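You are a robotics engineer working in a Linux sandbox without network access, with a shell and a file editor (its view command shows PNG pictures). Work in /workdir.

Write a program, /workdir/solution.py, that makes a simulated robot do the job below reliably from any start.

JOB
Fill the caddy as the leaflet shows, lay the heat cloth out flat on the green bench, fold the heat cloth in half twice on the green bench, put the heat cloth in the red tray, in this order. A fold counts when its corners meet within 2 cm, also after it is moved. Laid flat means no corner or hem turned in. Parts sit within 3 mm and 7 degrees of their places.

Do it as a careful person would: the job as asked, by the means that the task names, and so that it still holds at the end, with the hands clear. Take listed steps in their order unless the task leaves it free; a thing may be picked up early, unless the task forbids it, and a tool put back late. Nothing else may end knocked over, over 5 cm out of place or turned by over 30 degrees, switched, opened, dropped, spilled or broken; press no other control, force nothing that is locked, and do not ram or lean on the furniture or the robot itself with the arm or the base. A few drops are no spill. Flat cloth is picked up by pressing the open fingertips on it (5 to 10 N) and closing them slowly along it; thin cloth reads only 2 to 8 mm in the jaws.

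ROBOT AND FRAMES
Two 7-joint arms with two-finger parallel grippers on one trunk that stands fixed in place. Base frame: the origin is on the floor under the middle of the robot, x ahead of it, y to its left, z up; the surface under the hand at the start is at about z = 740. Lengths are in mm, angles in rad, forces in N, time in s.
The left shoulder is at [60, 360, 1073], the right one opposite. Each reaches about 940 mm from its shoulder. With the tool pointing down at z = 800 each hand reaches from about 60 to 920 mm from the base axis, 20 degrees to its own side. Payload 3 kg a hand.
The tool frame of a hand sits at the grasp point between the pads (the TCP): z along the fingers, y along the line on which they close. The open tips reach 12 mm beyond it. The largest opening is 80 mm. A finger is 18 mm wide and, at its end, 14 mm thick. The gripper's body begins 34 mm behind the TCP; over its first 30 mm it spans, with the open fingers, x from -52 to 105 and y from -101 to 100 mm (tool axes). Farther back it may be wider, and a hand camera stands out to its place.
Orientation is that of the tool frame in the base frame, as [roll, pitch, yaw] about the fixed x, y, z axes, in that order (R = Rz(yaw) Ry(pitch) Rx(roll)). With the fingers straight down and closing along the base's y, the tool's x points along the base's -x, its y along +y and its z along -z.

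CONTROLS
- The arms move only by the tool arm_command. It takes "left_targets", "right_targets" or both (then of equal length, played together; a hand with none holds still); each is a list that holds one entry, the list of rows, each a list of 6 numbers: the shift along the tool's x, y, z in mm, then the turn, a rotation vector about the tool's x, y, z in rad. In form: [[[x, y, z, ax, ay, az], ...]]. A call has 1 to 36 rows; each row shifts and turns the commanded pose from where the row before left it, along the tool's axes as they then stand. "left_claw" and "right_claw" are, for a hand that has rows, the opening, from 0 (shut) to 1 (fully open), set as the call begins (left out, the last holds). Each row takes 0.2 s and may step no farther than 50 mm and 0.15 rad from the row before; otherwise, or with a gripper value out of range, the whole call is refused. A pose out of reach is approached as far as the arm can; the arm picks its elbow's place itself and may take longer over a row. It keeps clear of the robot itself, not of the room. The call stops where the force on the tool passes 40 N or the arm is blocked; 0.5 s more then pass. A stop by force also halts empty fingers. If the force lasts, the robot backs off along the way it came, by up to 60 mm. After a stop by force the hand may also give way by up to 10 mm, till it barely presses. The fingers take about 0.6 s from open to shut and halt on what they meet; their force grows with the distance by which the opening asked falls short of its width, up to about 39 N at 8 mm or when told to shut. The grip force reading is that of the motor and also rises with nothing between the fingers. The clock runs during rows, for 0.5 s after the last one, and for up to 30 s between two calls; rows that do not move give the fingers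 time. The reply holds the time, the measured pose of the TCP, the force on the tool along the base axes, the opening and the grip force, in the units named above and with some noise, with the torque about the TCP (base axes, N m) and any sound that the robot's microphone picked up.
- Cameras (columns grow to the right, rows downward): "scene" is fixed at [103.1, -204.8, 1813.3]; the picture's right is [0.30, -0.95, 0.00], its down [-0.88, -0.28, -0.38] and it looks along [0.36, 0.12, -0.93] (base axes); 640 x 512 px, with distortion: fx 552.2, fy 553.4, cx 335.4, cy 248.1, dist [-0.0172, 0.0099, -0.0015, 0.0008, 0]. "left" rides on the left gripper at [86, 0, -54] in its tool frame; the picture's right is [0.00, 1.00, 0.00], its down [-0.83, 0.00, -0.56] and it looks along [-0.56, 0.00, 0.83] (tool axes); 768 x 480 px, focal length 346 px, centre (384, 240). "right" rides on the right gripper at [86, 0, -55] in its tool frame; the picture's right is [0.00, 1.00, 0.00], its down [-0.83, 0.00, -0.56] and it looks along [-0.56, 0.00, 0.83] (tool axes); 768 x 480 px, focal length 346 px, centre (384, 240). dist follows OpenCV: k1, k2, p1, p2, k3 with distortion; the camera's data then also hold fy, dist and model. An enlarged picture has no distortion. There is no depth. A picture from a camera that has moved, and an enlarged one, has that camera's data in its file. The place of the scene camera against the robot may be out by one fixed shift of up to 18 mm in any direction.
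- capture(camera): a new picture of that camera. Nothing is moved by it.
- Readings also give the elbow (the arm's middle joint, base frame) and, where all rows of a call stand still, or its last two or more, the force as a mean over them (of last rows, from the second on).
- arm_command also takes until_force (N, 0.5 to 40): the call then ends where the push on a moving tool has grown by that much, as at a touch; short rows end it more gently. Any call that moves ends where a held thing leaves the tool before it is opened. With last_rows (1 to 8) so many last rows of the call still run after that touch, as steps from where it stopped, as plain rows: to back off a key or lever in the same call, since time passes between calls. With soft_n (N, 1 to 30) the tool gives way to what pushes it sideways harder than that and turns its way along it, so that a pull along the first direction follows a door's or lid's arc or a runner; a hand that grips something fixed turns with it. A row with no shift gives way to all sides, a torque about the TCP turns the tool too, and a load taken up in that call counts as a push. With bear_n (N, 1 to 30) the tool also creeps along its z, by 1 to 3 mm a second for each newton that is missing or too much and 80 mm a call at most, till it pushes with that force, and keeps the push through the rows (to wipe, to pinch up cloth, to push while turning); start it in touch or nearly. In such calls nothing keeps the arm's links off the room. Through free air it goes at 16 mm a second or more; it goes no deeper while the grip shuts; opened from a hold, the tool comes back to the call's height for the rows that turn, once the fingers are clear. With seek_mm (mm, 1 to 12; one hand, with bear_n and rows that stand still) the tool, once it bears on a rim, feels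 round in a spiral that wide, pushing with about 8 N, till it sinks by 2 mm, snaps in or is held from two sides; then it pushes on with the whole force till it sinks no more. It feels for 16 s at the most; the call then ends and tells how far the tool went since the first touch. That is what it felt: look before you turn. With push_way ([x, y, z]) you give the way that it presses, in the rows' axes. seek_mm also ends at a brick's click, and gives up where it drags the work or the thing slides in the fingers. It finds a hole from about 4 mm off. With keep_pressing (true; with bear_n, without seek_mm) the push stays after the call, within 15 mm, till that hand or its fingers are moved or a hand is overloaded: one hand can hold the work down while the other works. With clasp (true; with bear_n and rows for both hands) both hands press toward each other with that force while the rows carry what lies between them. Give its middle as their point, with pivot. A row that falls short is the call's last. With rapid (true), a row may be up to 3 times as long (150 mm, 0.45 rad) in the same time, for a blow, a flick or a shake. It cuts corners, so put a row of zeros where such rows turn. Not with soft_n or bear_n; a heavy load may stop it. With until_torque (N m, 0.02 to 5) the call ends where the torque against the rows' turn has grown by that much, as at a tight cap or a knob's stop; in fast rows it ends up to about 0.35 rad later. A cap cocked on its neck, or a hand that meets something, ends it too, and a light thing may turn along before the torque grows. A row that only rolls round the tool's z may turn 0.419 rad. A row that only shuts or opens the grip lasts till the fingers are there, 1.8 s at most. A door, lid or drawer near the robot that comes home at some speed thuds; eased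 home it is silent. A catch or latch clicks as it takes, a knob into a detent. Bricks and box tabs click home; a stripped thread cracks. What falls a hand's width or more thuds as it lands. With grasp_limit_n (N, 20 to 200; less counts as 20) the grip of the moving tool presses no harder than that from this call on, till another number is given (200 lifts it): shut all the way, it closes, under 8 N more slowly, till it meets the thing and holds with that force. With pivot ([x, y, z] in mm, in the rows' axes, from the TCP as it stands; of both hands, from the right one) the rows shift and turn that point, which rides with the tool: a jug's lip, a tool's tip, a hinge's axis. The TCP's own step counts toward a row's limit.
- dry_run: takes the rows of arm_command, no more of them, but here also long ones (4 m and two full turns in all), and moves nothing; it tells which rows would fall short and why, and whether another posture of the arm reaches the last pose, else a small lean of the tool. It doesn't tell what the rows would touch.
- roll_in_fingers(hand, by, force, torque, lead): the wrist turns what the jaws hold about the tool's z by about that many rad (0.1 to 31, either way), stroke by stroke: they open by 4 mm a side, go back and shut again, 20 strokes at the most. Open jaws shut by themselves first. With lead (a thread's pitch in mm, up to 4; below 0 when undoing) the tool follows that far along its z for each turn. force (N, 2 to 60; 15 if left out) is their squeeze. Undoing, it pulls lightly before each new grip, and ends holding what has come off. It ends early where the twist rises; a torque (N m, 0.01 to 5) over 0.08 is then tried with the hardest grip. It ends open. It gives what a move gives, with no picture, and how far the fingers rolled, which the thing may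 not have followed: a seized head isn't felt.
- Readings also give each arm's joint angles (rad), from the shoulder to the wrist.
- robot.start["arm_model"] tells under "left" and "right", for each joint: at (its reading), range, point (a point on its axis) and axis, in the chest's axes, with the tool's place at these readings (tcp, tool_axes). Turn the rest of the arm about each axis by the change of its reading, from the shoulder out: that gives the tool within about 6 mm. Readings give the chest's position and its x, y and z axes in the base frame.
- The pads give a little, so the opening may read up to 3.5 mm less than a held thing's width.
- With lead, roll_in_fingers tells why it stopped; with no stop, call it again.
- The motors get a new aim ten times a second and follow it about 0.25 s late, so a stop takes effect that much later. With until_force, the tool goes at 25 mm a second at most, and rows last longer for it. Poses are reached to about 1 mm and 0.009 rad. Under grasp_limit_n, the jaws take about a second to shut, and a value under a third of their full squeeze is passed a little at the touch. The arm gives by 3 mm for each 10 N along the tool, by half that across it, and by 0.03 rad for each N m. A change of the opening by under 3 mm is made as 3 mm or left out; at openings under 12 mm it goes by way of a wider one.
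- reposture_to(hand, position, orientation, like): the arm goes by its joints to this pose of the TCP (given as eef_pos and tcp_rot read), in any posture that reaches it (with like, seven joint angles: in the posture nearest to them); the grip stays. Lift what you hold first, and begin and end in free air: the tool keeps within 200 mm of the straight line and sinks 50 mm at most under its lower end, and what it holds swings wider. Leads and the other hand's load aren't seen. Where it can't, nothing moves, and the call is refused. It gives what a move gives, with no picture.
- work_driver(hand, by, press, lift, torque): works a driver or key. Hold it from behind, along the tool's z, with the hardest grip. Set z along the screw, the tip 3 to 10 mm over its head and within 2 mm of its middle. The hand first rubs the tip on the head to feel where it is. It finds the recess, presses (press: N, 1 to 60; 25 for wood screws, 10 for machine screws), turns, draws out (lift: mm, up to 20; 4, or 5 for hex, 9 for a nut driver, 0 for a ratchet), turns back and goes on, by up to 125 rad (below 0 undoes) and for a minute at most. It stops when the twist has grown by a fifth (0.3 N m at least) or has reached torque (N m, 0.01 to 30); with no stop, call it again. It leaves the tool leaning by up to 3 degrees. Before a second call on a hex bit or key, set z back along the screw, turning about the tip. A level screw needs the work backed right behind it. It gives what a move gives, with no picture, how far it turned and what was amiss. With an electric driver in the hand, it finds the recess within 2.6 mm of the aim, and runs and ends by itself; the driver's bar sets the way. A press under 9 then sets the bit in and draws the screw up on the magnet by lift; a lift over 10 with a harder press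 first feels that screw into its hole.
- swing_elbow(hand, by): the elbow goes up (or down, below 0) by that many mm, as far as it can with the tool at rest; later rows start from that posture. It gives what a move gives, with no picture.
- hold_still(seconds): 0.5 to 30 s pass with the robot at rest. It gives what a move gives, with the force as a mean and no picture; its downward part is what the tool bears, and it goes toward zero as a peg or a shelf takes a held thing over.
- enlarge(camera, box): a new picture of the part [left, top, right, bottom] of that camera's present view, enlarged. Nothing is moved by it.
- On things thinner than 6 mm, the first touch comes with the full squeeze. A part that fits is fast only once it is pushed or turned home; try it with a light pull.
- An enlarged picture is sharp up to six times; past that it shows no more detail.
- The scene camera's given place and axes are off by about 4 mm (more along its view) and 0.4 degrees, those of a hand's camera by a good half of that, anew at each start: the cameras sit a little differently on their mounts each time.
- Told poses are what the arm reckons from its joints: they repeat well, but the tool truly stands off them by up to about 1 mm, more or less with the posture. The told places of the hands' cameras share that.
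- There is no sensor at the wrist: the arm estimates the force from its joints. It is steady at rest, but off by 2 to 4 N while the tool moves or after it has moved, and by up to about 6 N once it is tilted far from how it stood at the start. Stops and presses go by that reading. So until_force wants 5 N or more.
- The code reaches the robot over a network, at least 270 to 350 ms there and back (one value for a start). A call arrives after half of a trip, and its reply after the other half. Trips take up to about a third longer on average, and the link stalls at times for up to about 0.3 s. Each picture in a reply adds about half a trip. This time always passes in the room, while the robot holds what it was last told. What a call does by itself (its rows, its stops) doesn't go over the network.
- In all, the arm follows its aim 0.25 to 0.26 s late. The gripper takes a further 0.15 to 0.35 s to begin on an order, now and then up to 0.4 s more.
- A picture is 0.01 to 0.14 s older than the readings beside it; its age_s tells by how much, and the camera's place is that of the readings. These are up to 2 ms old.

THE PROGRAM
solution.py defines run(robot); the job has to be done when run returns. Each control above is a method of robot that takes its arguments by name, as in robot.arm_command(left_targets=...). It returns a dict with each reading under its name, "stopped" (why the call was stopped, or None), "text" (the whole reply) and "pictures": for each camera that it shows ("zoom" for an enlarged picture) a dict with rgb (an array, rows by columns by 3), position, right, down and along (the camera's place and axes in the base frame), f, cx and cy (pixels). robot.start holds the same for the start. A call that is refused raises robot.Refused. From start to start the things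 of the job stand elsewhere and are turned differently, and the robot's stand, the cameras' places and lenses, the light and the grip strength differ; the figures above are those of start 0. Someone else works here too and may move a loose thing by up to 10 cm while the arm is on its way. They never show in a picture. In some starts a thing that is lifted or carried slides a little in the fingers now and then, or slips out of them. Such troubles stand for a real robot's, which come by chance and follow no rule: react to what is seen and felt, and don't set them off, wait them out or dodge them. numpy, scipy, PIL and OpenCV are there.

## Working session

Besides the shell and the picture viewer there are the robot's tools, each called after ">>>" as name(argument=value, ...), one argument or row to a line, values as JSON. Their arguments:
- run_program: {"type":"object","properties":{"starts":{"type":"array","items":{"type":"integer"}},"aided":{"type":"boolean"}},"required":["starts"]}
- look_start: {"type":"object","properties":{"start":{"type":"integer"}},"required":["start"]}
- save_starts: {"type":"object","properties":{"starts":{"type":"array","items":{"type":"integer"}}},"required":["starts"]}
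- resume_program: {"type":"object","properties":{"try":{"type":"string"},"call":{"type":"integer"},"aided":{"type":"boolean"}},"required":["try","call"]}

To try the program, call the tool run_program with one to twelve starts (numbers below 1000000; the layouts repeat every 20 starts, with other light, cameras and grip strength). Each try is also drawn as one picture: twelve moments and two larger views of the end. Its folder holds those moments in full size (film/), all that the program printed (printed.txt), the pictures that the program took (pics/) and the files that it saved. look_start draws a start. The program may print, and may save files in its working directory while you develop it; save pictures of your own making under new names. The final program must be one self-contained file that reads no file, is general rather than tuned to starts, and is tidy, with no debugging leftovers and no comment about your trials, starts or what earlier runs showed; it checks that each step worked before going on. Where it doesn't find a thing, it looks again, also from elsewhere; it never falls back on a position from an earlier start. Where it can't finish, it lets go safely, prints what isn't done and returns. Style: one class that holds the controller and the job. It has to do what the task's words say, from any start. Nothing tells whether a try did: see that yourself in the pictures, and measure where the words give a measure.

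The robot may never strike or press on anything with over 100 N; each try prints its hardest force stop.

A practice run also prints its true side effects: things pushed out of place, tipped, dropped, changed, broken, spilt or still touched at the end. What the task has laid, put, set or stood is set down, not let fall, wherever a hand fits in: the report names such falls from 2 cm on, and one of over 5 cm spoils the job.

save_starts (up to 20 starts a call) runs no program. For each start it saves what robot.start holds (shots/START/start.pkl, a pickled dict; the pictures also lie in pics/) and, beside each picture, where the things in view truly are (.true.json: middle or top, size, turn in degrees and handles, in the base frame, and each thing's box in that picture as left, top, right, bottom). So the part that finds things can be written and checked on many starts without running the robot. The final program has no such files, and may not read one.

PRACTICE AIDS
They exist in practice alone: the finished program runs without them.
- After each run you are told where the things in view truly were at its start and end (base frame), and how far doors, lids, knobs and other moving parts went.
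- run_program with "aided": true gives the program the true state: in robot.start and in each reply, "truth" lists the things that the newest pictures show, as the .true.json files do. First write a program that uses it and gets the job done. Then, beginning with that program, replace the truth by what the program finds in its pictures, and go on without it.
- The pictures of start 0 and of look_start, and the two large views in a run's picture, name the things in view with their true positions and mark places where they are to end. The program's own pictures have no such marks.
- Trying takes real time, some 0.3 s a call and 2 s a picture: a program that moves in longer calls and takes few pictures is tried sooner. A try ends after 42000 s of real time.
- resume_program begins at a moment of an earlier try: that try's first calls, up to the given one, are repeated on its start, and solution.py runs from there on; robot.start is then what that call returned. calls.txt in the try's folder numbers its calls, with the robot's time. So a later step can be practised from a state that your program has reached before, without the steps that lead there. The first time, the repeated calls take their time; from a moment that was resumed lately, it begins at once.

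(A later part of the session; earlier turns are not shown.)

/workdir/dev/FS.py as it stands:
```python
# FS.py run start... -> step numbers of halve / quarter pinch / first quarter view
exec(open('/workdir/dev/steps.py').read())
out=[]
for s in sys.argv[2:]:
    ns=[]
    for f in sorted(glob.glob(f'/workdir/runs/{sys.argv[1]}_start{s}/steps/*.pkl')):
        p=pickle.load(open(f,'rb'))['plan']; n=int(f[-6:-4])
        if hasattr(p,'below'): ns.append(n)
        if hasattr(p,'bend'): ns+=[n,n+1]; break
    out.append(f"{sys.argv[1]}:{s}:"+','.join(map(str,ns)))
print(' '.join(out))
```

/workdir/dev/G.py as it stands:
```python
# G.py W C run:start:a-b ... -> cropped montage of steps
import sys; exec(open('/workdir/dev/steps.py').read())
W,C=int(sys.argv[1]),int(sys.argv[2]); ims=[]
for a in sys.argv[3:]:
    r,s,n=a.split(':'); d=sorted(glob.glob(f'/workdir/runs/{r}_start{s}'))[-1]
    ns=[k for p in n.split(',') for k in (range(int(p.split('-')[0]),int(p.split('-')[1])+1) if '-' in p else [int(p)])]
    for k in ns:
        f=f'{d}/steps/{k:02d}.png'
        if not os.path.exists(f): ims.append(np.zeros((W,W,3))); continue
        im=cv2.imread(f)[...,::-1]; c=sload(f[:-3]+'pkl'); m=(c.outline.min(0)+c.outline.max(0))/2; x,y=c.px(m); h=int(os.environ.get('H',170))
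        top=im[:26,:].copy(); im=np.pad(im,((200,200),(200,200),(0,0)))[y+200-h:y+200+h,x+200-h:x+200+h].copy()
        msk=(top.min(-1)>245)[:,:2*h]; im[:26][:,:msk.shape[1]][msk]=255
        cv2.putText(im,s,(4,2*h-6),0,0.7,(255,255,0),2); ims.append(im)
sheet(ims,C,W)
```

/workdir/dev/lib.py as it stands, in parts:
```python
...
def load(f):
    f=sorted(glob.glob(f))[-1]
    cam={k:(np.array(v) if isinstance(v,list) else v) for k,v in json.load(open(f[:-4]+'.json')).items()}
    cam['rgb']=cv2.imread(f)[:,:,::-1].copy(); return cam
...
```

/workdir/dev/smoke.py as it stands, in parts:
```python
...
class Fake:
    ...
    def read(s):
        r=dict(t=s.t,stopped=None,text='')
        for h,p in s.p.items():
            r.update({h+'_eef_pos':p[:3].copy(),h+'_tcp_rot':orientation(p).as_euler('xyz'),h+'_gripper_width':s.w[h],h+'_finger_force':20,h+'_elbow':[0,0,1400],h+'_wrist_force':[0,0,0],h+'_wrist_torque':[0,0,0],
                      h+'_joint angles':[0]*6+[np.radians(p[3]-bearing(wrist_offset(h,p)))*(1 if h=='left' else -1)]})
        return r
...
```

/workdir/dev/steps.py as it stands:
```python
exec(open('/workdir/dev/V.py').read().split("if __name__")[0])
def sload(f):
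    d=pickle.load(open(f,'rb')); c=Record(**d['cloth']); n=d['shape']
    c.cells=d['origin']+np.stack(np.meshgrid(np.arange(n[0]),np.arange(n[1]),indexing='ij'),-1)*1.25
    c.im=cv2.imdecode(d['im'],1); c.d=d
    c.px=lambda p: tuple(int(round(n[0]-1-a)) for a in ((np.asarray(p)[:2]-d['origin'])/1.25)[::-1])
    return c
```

```bash
cd /workdir; cat > dev/LD.py <<'E'
import sys,re,glob
for d in sorted(sum((glob.glob(f'/workdir/runs/{r}_start*') for r in sys.argv[1:]),[])):
    C=[(float(l.split()[1]),l.split()[3]) for l in open(d+'/calls.txt') if l[0].isdigit()]
    L=open(d+'/log.txt').read().split('\n')
    for i,l in enumerate(L):
        m=re.match(r'\[(\d+)\] laid (.*)',l)
        if m and ',' in m[2]:
            t=int(m[1]); k=min(range(len(C)),key=lambda j:abs(C[j][0]-t))
            s=re.search(r'at (\d+) N',L[i+1])
            print(d[-12:],t,m[2],[round(C[j+1][0]-C[j][0],1) for j in range(k,min(k+9,len(C)-1))], s and s[1] or '')
E
python dev/LD.py 158
```

```text
158_start342 442 [2.5, 2.5] [1.7, 1.1, 2.4, 1.5, 2.3, 1.6, 1.6, 2.2, 6.1] 
158_start342 546 [2.8, 2.5] [1.7, 1.1, 2.4, 1.5, 1.7, 1.7, 1.5, 1.9, 5.9] 
158_start349 431 [2.6, 2.4] [6.0, 1.1, 2.9, 1.5, 1.7, 1.7, 1.5, 2.2, 5.9] 
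158_start349 525 [2.4, 2.6] [6.1, 1.0, 2.3, 1.5, 2.2, 1.7, 1.4, 1.9, 5.9] 
158_start350 432 [2.2, 2.4] [6.1, 1.0, 2.9, 1.4, 1.9, 1.6, 1.4, 2.0, 2.1] 
158_start350 538 [1.8, 2.2] [1.7, 1.0, 2.2, 1.4, 1.6, 1.6, 1.4, 2.0, 5.8] 
158_start350 640 [1.8, 2.4] [1.6, 1.1, 2.2, 1.4, 1.6, 1.7, 1.4, 2.0, 5.8] 
158_start350 723 [1.8, 2.2] [2.0, 1.0, 2.2, 1.5, 1.8, 1.6, 1.4, 1.8, 5.8] 
158_start350 806 [1.8, 2.2] [7.0, 1.5, 2.2, 3.8, 7.2, 0.3, 2.8, 0.3, 2.4] 
158_start352 456 [2.3, 2.7] [7.0, 0.9, 2.2, 1.4, 1.8, 1.6, 1.4, 2.0, 5.7] 
158_start352 551 [2.0, 2.3] [6.9, 1.0, 2.2, 1.4, 1.7, 1.6, 1.4, 2.0, 5.8] 
158_start352 793 [3.5, 2.3] [2.3, 1.7, 2.1, 1.3, 1.8, 1.6, 1.4, 3.2, 5.8] 
158_start352 914 [2.0, 2.3] [2.5, 1.0, 2.4, 1.4, 1.8, 1.6, 1.4, 2.0, 2.7] 
158_start352 1034 [2.3, 4.7] [7.7, 1.1, 1.4, 2.1, 1.6, 1.4, 1.8, 5.8, 1.4] 58
158_start352 1159 [2.3, 2.0] [6.9, 1.0, 2.8, 1.4, 1.7, 1.6, 1.4, 2.0, 5.8] 
158_start353 524 [2.3, 2.9] [3.1, 1.3, 1.5, 1.9, 1.7, 2.2, 2.2, 5.9, 1.5] 59
158_start353 668 [2.0, 3.2] [6.0, 1.0, 2.3, 1.5, 1.6, 1.7, 1.5, 1.9, 5.8] 
158_start353 800 [2.7, 5.9] [2.5, 1.1, 2.2, 1.5, 1.9, 1.7, 1.4, 2.0, 5.9] 
158_start353 1097 [2.7, 2.7] [2.5, 1.1, 2.3, 1.4, 1.7, 1.6, 1.4, 2.5, 5.9] 
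158_start355 465 [2.6, 2.6] [6.1, 1.1, 2.8, 1.4, 1.9, 1.6, 1.5, 2.2, 5.9] 
158_start355 900 [2.4, 5.4] [6.1, 1.0, 2.9, 1.4, 1.9, 1.6, 1.4, 2.1, 5.9] 
158_start355 1024 [3.1, 3.4] [7.7, 1.2, 1.5, 1.9, 1.6, 1.4, 2.3, 5.8, 1.5] 48
158_start355 1140 [2.6, 3.4] [6.0, 1.1, 2.3, 1.4, 1.7, 1.6, 1.5, 1.8, 5.8] 
158_start359 432 [2.5, 2.5] [2.1, 1.0, 2.3, 1.4, 1.7, 1.6, 1.5, 2.0, 5.8] 
158_start359 530 [2.9, 2.5] [3.1, 1.3, 1.5, 2.0, 1.7, 1.4, 2.1, 5.9, 1.4] 114
158_start359 618 [1.8, 2.5] [1.6, 1.0, 2.3, 1.5, 1.9, 1.7, 1.4, 2.3, 5.8] 
158_start359 706 [2.5, 2.5] [1.7, 1.5, 2.0, 4.0, 2.0, 7.6, 0.3, 2.8, 0.4] 
158_start360 560 [2.3, 2.7] [6.0, 1.2, 2.8, 1.4, 1.9, 1.6, 1.4, 1.9, 5.8] 
158_start360 650 [2.7, 1.9] [2.6, 1.0, 2.2, 1.4, 1.9, 1.6, 1.4, 2.0, 5.8] 
158_start360 1045 [2.3, 3.4] [2.5, 1.5, 3.1, 1.4, 2.1, 1.6, 1.5, 1.8, 5.9] 
158_start363 497 [2.4, 2.7] [6.0, 1.1, 2.8, 1.4, 1.7, 1.6, 1.5, 1.8, 5.9] 
158_start363 609 [1.9, 2.4] [6.1, 1.2, 2.2, 1.5, 1.7, 1.6, 1.5, 1.9, 5.8] 
158_start363 700 [1.9, 2.7] [1.7, 1.0, 2.4, 1.4, 2.3, 1.8, 1.5, 2.1, 5.9] 
158_start363 835 [1.9, 2.4] [6.0, 1.6, 2.0, 3.9, 7.5, 0.4, 2.8, 0.6, 2.6] 
158_start367 434 [3.1, 2.5] [1.6, 1.1, 2.2, 1.4, 2.2, 1.6, 1.4, 2.0, 5.9] 
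158_start367 715 [3.1, 2.2] [3.2, 1.0, 2.3, 1.4, 2.2, 1.6, 1.4, 1.8, 5.8] 
158_start367 836 [2.0, 4.5] [3.3, 1.1, 2.2, 1.4, 1.6, 1.6, 1.4, 2.1, 5.8] 
158_start367 954 [2.2, 2.5] [2.1, 1.1, 2.2, 1.4, 1.8, 1.7, 1.4, 2.0, 5.8] 
158_start367 1069 [2.5, 3.1] [1.7, 1.0, 2.2, 1.4, 1.6, 1.7, 1.4, 2.0, 5.9] 
158_start370 593 [2.4, 3.1] [6.1, 1.0, 2.3, 1.5, 1.7, 1.6, 1.5, 2.1, 5.9] 
158_start370 698 [2.4, 2.4] [6.1, 1.0, 2.4, 1.5, 1.8, 1.7, 1.5, 2.1, 5.9] 
158_start370 1073 [2.7, 2.7] [3.0, 1.4, 1.5, 1.7, 1.7, 1.5, 1.9, 5.9, 1.4] 46
158_start370 1161 [2.0, 2.4] [2.1, 1.1, 2.3, 1.5, 1.9, 1.7, 1.5, 2.0, 5.9] 
158_start373 438 [2.5, 2.5] [1.5, 1.0, 2.3, 1.5, 2.1, 1.7, 1.5, 2.0, 5.9] 
158_start373 794 [1.8, 2.5] [7.5, 1.3, 1.5, 1.7, 1.6, 1.5, 1.9, 5.8, 1.5] 55
158_start373 884 [2.3, 2.5] [6.0, 1.1, 2.3, 1.5, 1.6, 1.6, 1.5, 2.1, 5.8] 
158_start373 1089 [3.0, 2.5] [6.1, 1.0, 2.3, 1.4, 1.9, 1.7, 1.4, 2.1, 5.9] 
```

```bash
cd /workdir; for s in 342 349 352 353 360 367 373; do echo == $s; grep -h "\] move" runs/158_start$s/log.txt | grep -v "passed its limit" | grep -v "left the tool" | grep -v ELBOW | cut -c1-600; done
```

```text
== 342
[882] move (['right hand out of reach, approached as far as the arm can: row 17 (row 17: joint 1 at its end (1 is at the shoulder); short by 11.0 mm and 0.052 rad)'], [('right', ([ 622., -140., 1129.,    9.,   32.,   -0.]), ([ 626., -103., 1137.,    0.,   34.,    0.]))])
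== 349
[874] move (['the right upper arm leant on something, up to 101 N', 'stopped in row 9 (right hand): the arm was blocked (upper arm on something outside); the commanded pose is now the measured one'], [('right', ([ 425., -396., 1087.,   18.,    4.,   -1.]), ([ 400., -393., 1080.,   20.,    0.,    0.]))])
== 352
[961] move ([], [('right', ([ 593., -245.,  768.,  -45.,   -0.,   -0.]), ([ 597., -246.,  784.,  -45.,   -0.,    1.]))])
== 353
[429] move (['left hand out of reach, approached as far as the arm can: row 1 (row 1: the arm would meet the other arm; short by 10.0 mm and 0.0 rad)'], [('left', ([ 188.,  -98., 1065.,  -70.,   23.,   -0.]), ([ 304.,  -56., 1021.,  -70.,   24.,    0.])), ('right', ([ 290., -350., 1060.,  110.,   -0.,   -0.]), ([ 397., -311., 1021.,  110.,    0.,    0.]))])
[608] move (['left hand out of reach, approached as far as the arm can: row 22 (row 22: the arm would meet the other arm; short by 5.0 mm and 0.017 rad)'], [('left', ([ 396., -119.,  964.,  -95.,   -0.,    2.]), ([ 395., -125.,  880.,  -95.,    0.,    2.])), ('right', ([ 566., -230.,  960.,  179.,   -0.,   -2.]), ([ 567., -229.,  880.,  179.,    0.,   -2.]))])
[992] move (['right hand out of reach, approached as far as the arm can: row 9 (row 9: the arm would meet the other arm; short by 7.0 mm and 0.122 rad)'], [('left', ([ 490., -144.,  923.,  -63.,   -9.,    0.]), ([ 445.,  -73., 1120.,  -70.,  -12.,    0.])), ('right', ([ 608., -230.,  917.,   -2.,   19.,   -0.]), ([ 495., -207., 1120.,  110.,  -12.,    0.]))])
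[996] move (['left hand out of reach, approached as far as the arm can: row 1 (row 1: the arm would meet the other arm; short by 6.0 mm and 0.0 rad)'], [('left', ([ 490., -144.,  924.,  -63.,   -9.,    0.]), ([410., -85., 930., -74.,  -9.,   0.]))])
[998] move (['left hand out of reach, approached as far as the arm can: row 1 (row 1: the arm would meet the other arm; short by 38.0 mm and 0.0 rad)'], [('left', ([ 491., -144.,  924.,  -63.,   -9.,    0.]), ([ 400.,  330., 1080.,  -40.,    0.,    0.]))])
[999] move (['left hand out of reach, approached as far as the arm can: row 1 (row 1: the arm would meet the other arm; short by 41.0 mm and 0.0 rad)'], [('left', ([ 491., -144.,  924.,  -63.,   -9.,    0.]), ([ 491., -144., 1090.,  -63.,   -9.,    0.]))])
== 360
[1045] move (['left hand out of reach, approached as far as the arm can: row 1 (row 1: the arm would meet the other arm; short by 6.0 mm and 0.0 rad)'], [('left', ([ 369., -155.,  766.,  -70.,   -8.,    0.]), ([ 359., -158.,  758.,  -70.,   -8.,    0.])), ('right', ([ 415., -297.,  762.,  110.,   -8.,    0.]), ([ 410., -298.,  758.,  110.,   -8.,    0.]))])
== 367
[650] move (['stopped in row 19 (left hand): the arm was blocked (arm near the other arm); the commanded pose is now the measured one'], [('right', ([ 478., -219.,  984.,   -6.,  -12.,   -0.]), ([ 499., -146.,  880.,  -13.,  -16.,    0.])), ('left', ([ 628.,  -93.,  968., -148.,   14.,   -1.]), ([ 651., -147.,  880., -160.,   16.,    0.]))])
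== 373
[622] move (['the right forearm leant on something, up to 22 N', 'stopped in row 33 (right hand): the arm was blocked; the commanded pose is now the measured one'], [('right', ([ 755., -747.,  826.,   14.,  -18.,  -39.]), ([ 755., -717.,  785.,   10.,  -21.,  -26.]))])
[990] move (['left hand out of reach, approached as far as the arm can: row 1 (row 1: the arm would meet the other arm; short by 9.0 mm and 0.017 rad)'], [('left', ([ 208., -124., 1066.,  -65.,   22.,   -0.]), ([ 318.,  -73., 1021.,  -65.,   24.,    0.])), ('right', ([ 339., -382., 1060.,  115.,    0.,   -0.]), ([ 440., -335., 1021.,  115.,    0.,    0.]))])
```

```bash
cd /workdir; ls runs/158_start370/film
```

```text
00_0s.png
01_39s.png
02_101s.png
03_182s.png
04_302s.png
05_423s.png
06_651s.png
07_839s.png
08_901s.png
09_920s.png
10_1099s.png
11_1222s.png
```

View /workdir/runs/158_start370/film.png

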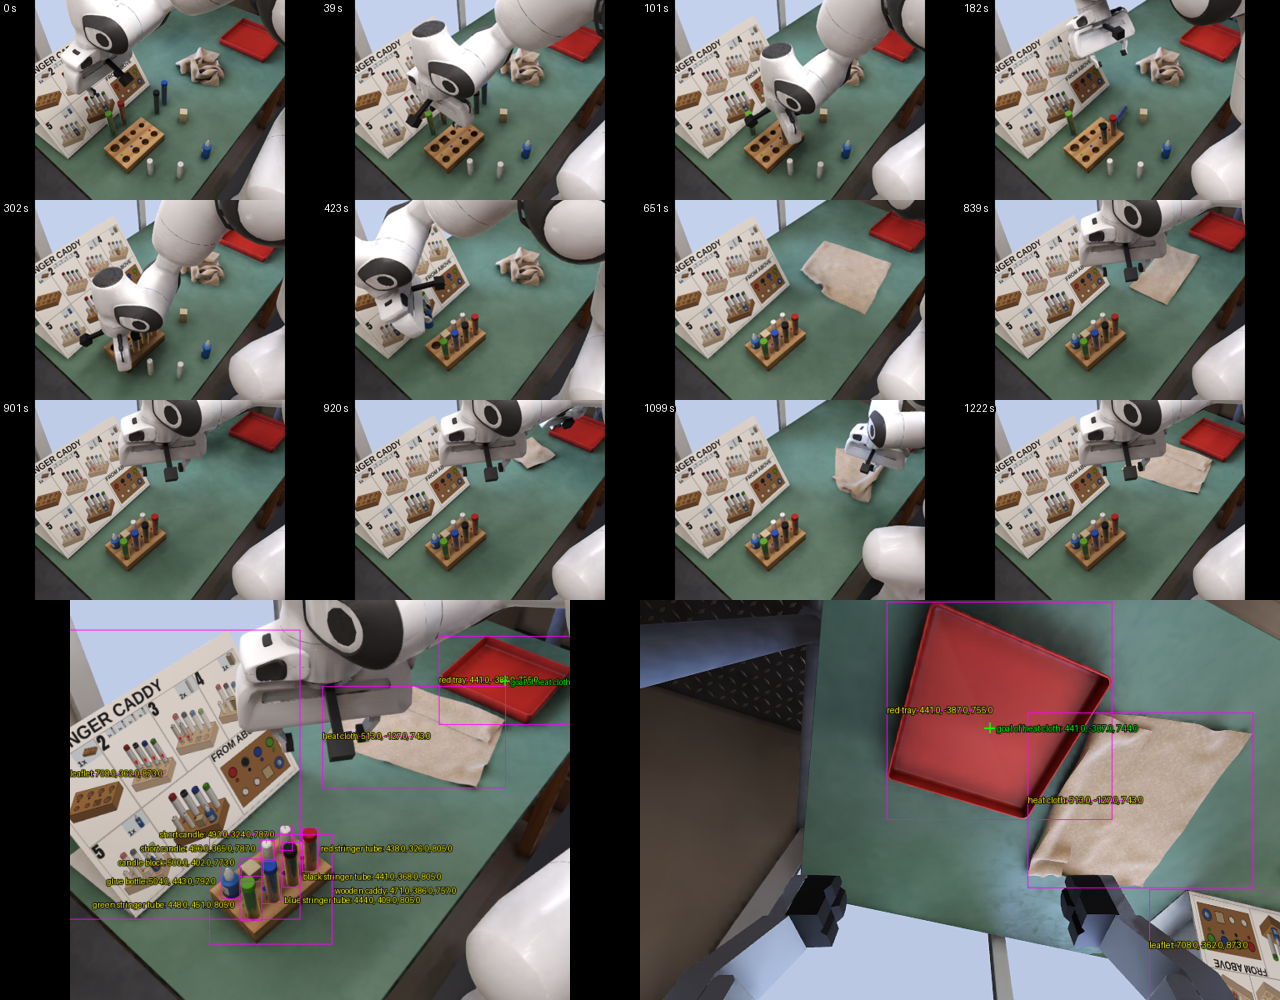

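```bash
cd /workdir; python - <<'E'
from PIL import Image
ims=[Image.open(f'shots/{s}/pics/000_scene.png').resize((480,384)) for s in (0,3,7,10,13,15)]
m=Image.new('RGB',(1440,768))
for i,im in enumerate(ims): m.paste(im,((i%3)*480,(i//3)*384))
m.save('v/m.png')
E
python - <<'E'
import pickle,numpy as np,json
for s in range(20):
    T=json.load(open(f'/workdir/shots/{s}/pics/000_scene.true.json'))
    T=T if isinstance(T,list) else T.get('things',T)
    print(s,[(t['name'],np.round(t.get('middle',t.get('top',[0]))).tolist(),t.get('turn')) for t in T if any(k in t['name'] for k in('bench','tray'))])
E
```

```text
0 [('green bench', [570.0, -107.0, 740.0], None), ('kit tray', [440.0, -485.0, 744.0], None), ('red tray', [0], None)]
1 [('green bench', [670.0, -57.0, 740.0], None), ('kit tray', [540.0, -435.0, 744.0], None), ('red tray', [0], None)]
2 [('green bench', [720.0, 43.0, 740.0], None), ('kit tray', [590.0, -335.0, 744.0], None), ('red tray', [0], None)]
3 [('green bench', [570.0, 43.0, 740.0], None), ('kit tray', [440.0, -335.0, 744.0], None), ('red tray', [0], None)]
4 [('green bench', [670.0, -57.0, 740.0], None), ('kit tray', [540.0, -435.0, 744.0], None), ('red tray', [0], None)]
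5 [('green bench', [670.0, -7.0, 740.0], None), ('kit tray', [540.0, -385.0, 744.0], None), ('red tray', [0], None)]
6 [('green bench', [620.0, -7.0, 740.0], None), ('red tray', [0], None)]
7 [('green bench', [570.0, -57.0, 740.0], None), ('kit tray', [440.0, -435.0, 744.0], None), ('red tray', [0], None)]
8 [('green bench', [670.0, 93.0, 740.0], None), ('kit tray', [540.0, -285.0, 744.0], None), ('red tray', [0], None)]
9 [('green bench', [720.0, 43.0, 740.0], None), ('kit tray', [590.0, -335.0, 744.0], None), ('red tray', [0], None)]
10 [('green bench', [570.0, -7.0, 740.0], None), ('kit tray', [440.0, -385.0, 744.0], None), ('red tray', [0], None)]
11 [('green bench', [620.0, 43.0, 740.0], None), ('red tray', [0], None)]
12 [('green bench', [620.0, 43.0, 740.0], None), ('kit tray', [490.0, -335.0, 744.0], None), ('red tray', [0], None)]
13 [('green bench', [570.0, -57.0, 740.0], None), ('kit tray', [440.0, -435.0, 744.0], None)]
14 [('green bench', [670.0, -7.0, 740.0], None), ('kit tray', [540.0, -385.0, 744.0], None), ('red tray', [0], None)]
15 [('green bench', [570.0, 43.0, 740.0], None)]
16 [('green bench', [670.0, -7.0, 740.0], None), ('kit tray', [540.0, -385.0, 744.0], None)]
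17 [('green bench', [670.0, -7.0, 740.0], None), ('kit tray', [540.0, -385.0, 744.0], None), ('red tray', [0], None)]
18 [('green bench', [620.0, 43.0, 740.0], None), ('red tray', [0], None)]
19 [('green bench', [720.0, -7.0, 740.0], None), ('kit tray', [590.0, -385.0, 744.0], None), ('red tray', [0], None)]
```

View /workdir/v/m.png

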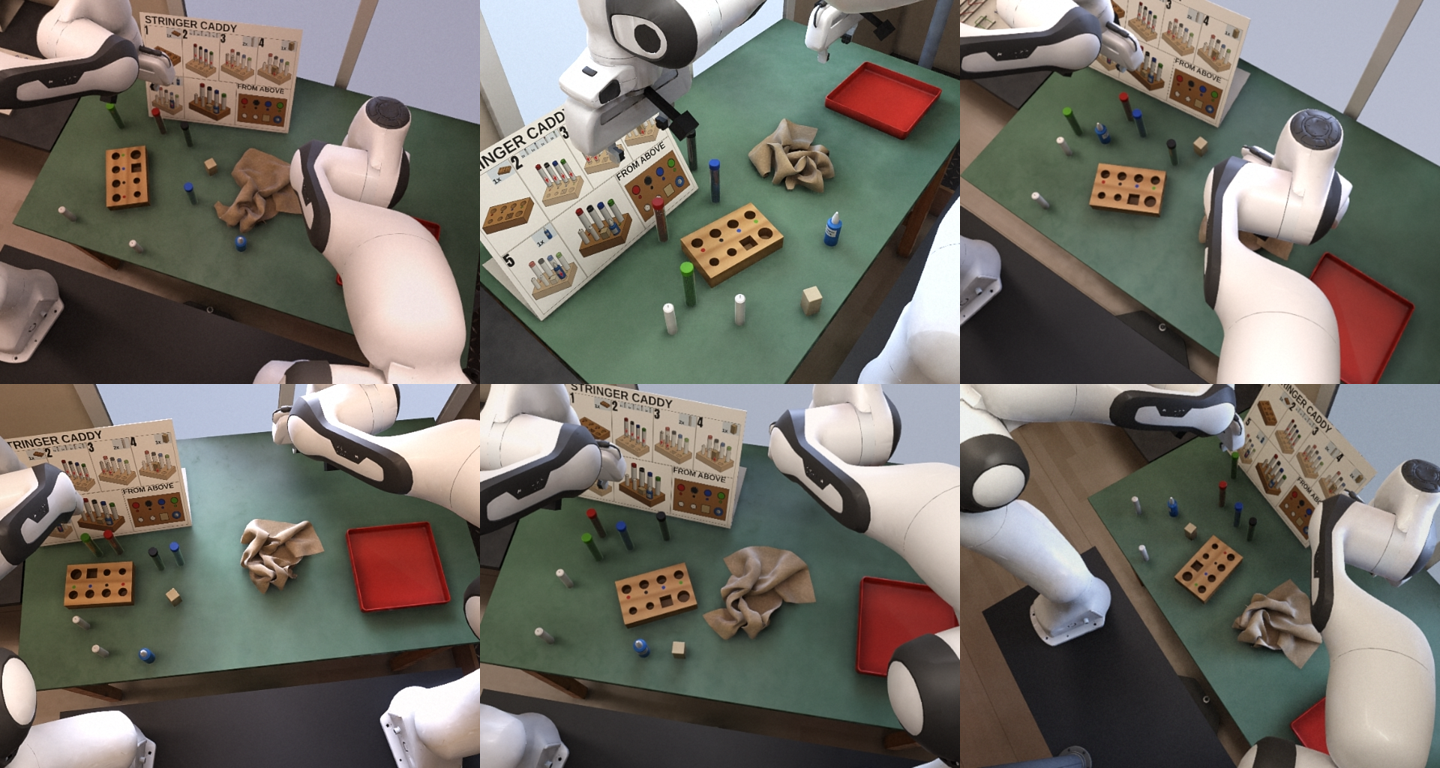

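```bash
cd /workdir; cat src/20_hand.py; cat shots/15/pics/000_scene.json; python - <<'E'
import json,numpy as np,cv2
from PIL import Image
out=[]
for s in range(20):
    c=json.load(open(f'shots/{s}/pics/000_scene.json')); im=np.array(Image.open(f'shots/{s}/pics/000_scene.png').convert('RGB'))
    X,Y=np.meshgrid(np.arange(400,-400,-4.),np.arange(700,-700,-4.),indexing='ij'); P=np.dstack([X,Y,0*X+740])-c['position']
    z=P@c['along']; u=(P@c['right'])/z*c['f']+c['cx']; v=(P@c['down'])/z*c['f']+c['cy']
    o=cv2.remap(im,np.float32(u),np.float32(v),1)
    if (o[140].max(-1)>0).sum()>10: 
        for x in (160,0,-100,-200): o[(400-x)//4,::3]=(255,255,0)
        cv2.putText(o,str(s),(4,20),0,0.7,(255,255,255),2); out.append(o)
print(len(out))
while len(out)%2: out.append(0*out[0])
cv2.imwrite('v/m.png',cv2.resize(np.vstack([np.hstack(out[i:i+2]) for i in range(0,len(out),2)])[...,::-1],None,fx=2,fy=2))
E
```

```text
# ---------------------------------------------------------------- the hand and its ways
# A tool pose is (x, y, z, yaw, pitch, roll). With all angles zero the fingers point down, close
# along y, and the camera is on the robot's side. Pitch leans the wrist away from the camera.

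DOWN = Rotation.from_euler('y', 180, degrees=True)
SHOULDERS = {'left': np.array([60.0, 360.0, 1073.0]), 'right': np.array([60.0, -360.0, 1073.0])}
OTHER = {'left': 'right', 'right': 'left'}
WRIST_REACH = (292.0, 768.0)
OUTWARD = {'left': -90.0, 'right': 90.0}  # yaws at which the hands face each other, cameras outward
LOOKING = {'left': 70.0, 'right': -70.0}  # yaws at which the cameras reach farthest across the bench
LEAFLET_TOP = BENCH + 265
CARRY = HOLE_FLOOR + TUBE.height + 28  # height at which the foot of a part clears all others


def orientation(poses):
    return Rotation.from_euler('ZYX', np.asarray(poses, float)[..., 3:], degrees=True) * DOWN


def tool_pose(place, height, yaw=0.0, pitch=0.0, roll=0.0):
    return np.array([place[0], place[1], height, yaw, pitch, roll], float)


def raised(poses, height):
    poses = np.array(poses, float)
    poses[..., 2] = height
    return poses


def pose_with(point, place, pose):
    """The pose, shifted so that a point of the tool's frame comes to a place."""
    return np.r_[place - orientation(pose).apply(point), pose[3:]]


def rows_between(poses):
    """The rows of a command that leads through the poses."""
    turns = orientation(poses)
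    back = turns[:-1].inv()
    return np.hstack([back.apply(np.diff(poses[:, :3], axis=0)), (back * turns[1:]).as_rotvec()]).tolist()


def wrist_offset(hand, poses):
    """From the shoulder to the wrist."""
    return poses[..., :3] - 210 * orientation(poses).apply(UP) - SHOULDERS[hand]


def strain(hand, poses):
    """How far poses go beyond the arm's easy range, in mm of reach or degrees of twist."""
    offset = wrist_offset(hand, poses)
    twist = (poses[..., 3] - bearing(offset.T)) * (1 if hand == 'left' else -1)
    return np.max([WRIST_REACH[0] - norm(offset), norm(offset) - WRIST_REACH[1], -200 - twist, twist - 110], 0)


def within_reach(hand, poses):
    """The poses, shifted toward or away from the shoulder as far as the arm needs it."""
    offset = wrist_offset(hand, poses)
    low, high = (np.sqrt(np.maximum(limit ** 2 - offset[:, 2] ** 2, 0)) for limit in WRIST_REACH)
    level = norm(offset[:, :2])
    poses = poses.copy()
    poses[:, :2] += unit(offset[:, :2]) * (np.clip(level, low, high) - level)[:, None]
    return poses


def clearance(poses, opening, points, closing=False):
    """For each pose, how near the hand comes to any of the points; negative where it covers one."""
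    half, inner = opening / 2, -1e3 if closing else opening / 2
    boxes = np.array([  # spans along the tool's x, sideways from its middle, and behind the TCP
        (-9, 9, inner, half + 14, -12, 6), (-9, 9, inner, half + 17, 6, 12), (-9, 9, inner, half + 21, 12, 17),
        (-10, 10, inner, half + 26, 17, 35), (-21, 21, -1e3, 101, 34, 100), (-27, 27, -1e3, 101, 55, 100),
        (-52, 0, -1e3, 17, 44, 100), (0, 80, -1e3, 17, 69, 100), (75, 106, -1e3, 16, 49, 100),
        (-58, 58, -1e3, 58, 100, 280)], np.float32)
    poses = np.atleast_2d(poses)
    nearest = np.full(len(poses), 60.0)
    for index, (pose, axes) in enumerate(zip(poses, orientation(poses).as_matrix())):
        local = ((points - pose[:3]) @ axes * (1, 1, -1)).astype(np.float32)
        local[:, 1] = np.abs(local[:, 1])
        local = local[(np.abs(local[:, :2]).max(1) < 150) & (local[:, 2] > -50), None]
        if len(local):
            outside = np.maximum(boxes[:, ::2] - local, local - boxes[:, 1::2])
            nearest[index] = (norm(np.maximum(outside, 0)) + np.minimum(outside.max(-1), 0)).min()
    return nearest


def part_points(name, pose, foot=BENCH):
    """Points on the surface of an upright part."""
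    part = PARTS[name]
    rim = placed(ring(part.radius, 16, part.square)[0], pose)
    top = part.height if name in TUBE_COLOURS else part.band[1]
    layers = [at(rim, foot + height) for height in np.arange(top, 20, -9)]
    return np.vstack(layers + [at([pose] * 3, foot + np.linspace(top, part.height, 3))])


def caddy_points(pose):
    return at(placed(grid((-85, -55), (86, 56), 10).reshape(-1, 2), pose), CADDY_TOP)


def leaflet_points(pose):
    points = grid((0, -216), (193, 217), 12).reshape(-1, 2)
    heights = np.interp(points[:, 0], (0, 136, 160, 193), (BENCH + 15, LEAFLET_TOP, LEAFLET_TOP, BENCH + 15))
    return at(placed(points, pose), heights)


def tray_points(pose):
    return at(placed(ring(115, 80, square=True)[0], pose), BENCH + 30)


def grip_options(name, pose, height, pitch, shift, opening, points):
    """The tool poses within reach that hold a standing part, with the room that each leaves."""
    yaws = pose[2] + np.arange(-450, 451, 90 if PARTS[name].square else 5)
    poses = np.column_stack([at(pose[:2] + heading(yaws) * shift, height), yaws, 0 * yaws + pitch, 0 * yaws])
    strains = np.maximum(strain('left', poses), strain('left', poses + (0, 0, 70, 0, 0, 0)))
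    poses, strains = poses[strains < 0], strains[strains < 0]
    room = clearance(poses, opening, points[norm(points[:, :2] - pose[:2]) < 230]) if len(poses) else strains
    return poses, room, 0.02 * np.maximum(strains + 30, 0)


def plan_transfers(name, start, goal, floor, points):
    """Ways to take a part from one pose to another, best first.

    The hand keeps its lean, so that the part stays upright. A deep grip holds best; where neighbours
    leave no room for it, it is higher or off centre, or ends a little above the floor of the hole.
    """
    part = PARTS[name]
    shifts, drops = ((0, -4, 4), (0, 6, 12, 16) if floor > BENCH else (0,)) if part.square else ((0,), (0,))
    plans = []
    for grip, pitch, shift, drop in product(part.grips, range(-30, 31, 10), shifts, drops):
        base = 0.15 * (grip - part.grips[0]) + max(0.04 * pitch, -0.08 * pitch) + 0.2 * abs(shift) + 0.13 * drop
        if len(plans) >= 8 and base > sorted(plan.cost for plan in plans)[7]:
            continue
        picks, pick_room, pick_cost = grip_options(name, start, BENCH + grip, pitch, shift,
                                                   2 * part.radius + 14, points)
        places, room, cost = grip_options(name, goal, floor + drop + grip, pitch, shift, 2 * part.radius + 3, points)
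        pick_cost = pick_cost + 0.06 * np.maximum(12 - pick_room, 0) ** 2 + 1e3 * (pick_room < 2)
        cost = cost + 0.25 * np.maximum(3 - room, 0) ** 2 + 1e3 * (room < -4)
        costs = base + pick_cost[:, None] + cost + 0.003 * np.abs(picks[:, 3:4] - places[:, 3])
        if costs.size and costs.min() < 1e3:
            pick, place = np.unravel_index(costs.argmin(), costs.shape)
            plans.append(Record(pick=picks[pick], place=places[place], shift=shift, drop=drop, cost=costs.min(),
                                carry=CARRY + grip))
    return sorted(plans, key=lambda plan: plan.cost)[:8]


def plan_rightings(name, pose, points, skews=(0, -40, 40)):
    """Ways to grip a part that lies, best first, each with the pitch at which the hand sets it down.

    A hand that leans far enough can stand the part up; the arm does that best with a lean to its side.
    Otherwise it only takes the part to a better place. Fingers that close askew turn the part their way.
    """
    part = PARTS[name]
    middle, plans = part.band[1] / 2, []
    for turn, pitch, share, skew in product(range(-540, 541, 180), (-27, -14, 0, 15, 30, 50), (0.45, 0.6, 0.75), skews):
        place = placed((2 * middle * share - middle, 0), pose)
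        pick = tool_pose(place, BENCH + 17 - 2 * (pitch == 0), pose[2] + turn + skew, pitch)
        upright = not skew and pitch == (-27 if turn % 360 else 50) and 2 * middle * share > 36
        twist = abs(pick[3] - bearing(place - SHOULDERS['left'][:2]) + 60)
        if strain('left', raised([pick] * 2, (pick[2], 960))).max() > 0 or (abs(pitch) > 20 and twist > 80):
            continue
        opening = 2 * part.radius + (34 if skew else 16)
        room = clearance(pick, opening, points)[0]
        if room > 2:
            foot = at(placed((-middle, 0), pose), BENCH + part.radius) if upright else at(place, BENCH)
            cost = 0.1 * abs(2 * middle * share - 65) + 0.02 * twist + 0.4 * abs(skew) - min(room, 12) - 8 * upright
            plans.append(Record(pick=pick, opening=opening, foot=foot, upright=upright, turn=turn, cost=cost,
                                pitch=pitch + upright * (90 if turn % 360 else -90)))
    return sorted(plans, key=lambda plan: plan.cost)[:8]
{"position": [144.5, -127.6, 1843.7], "right": [0.8237, -0.567, 0.0], "down": [-0.5261, -0.7642, -0.3731], "along": [0.2116, 0.3073, -0.9278], "f": 545.5, "cx": 335.4, "cy": 248.1, "fy": 546.7, "dist": [-0.0172, 0.0099, -0.0015, 0.0008, 0], "model": "radial", "age_s": 0.083}5
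```

View /workdir/v/m.png

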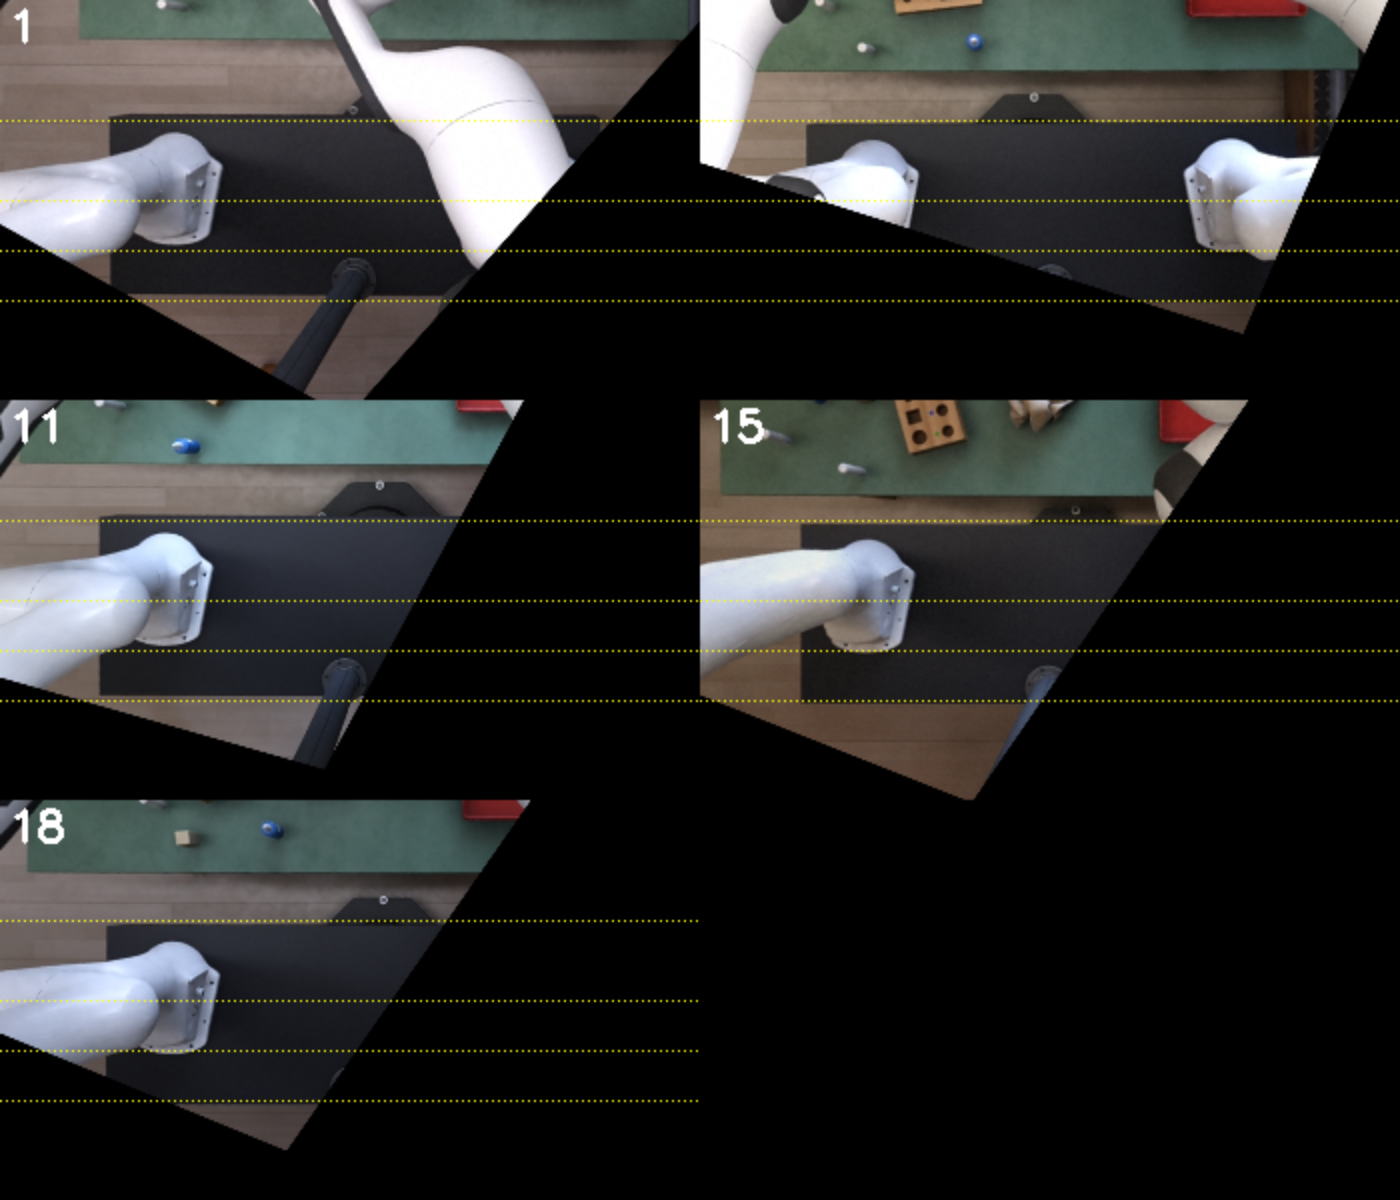

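```bash
cd /workdir; python dev/FS.py 158 355 370 352 360 373| cut -c1-600; H=200 python dev/G.py 260 6 158:355:7,8,9,10,11,12 158:370:7,8,9,10,11,12 158:352:4,5,6,7,8,9 158:373:5,6,7,8,9,10 2>&1 | tail -3
```

```text
158:355:4,6,7 158:370:4,6,7 158:352:4 158:360:4,6,7 158:373:3,5,6
```

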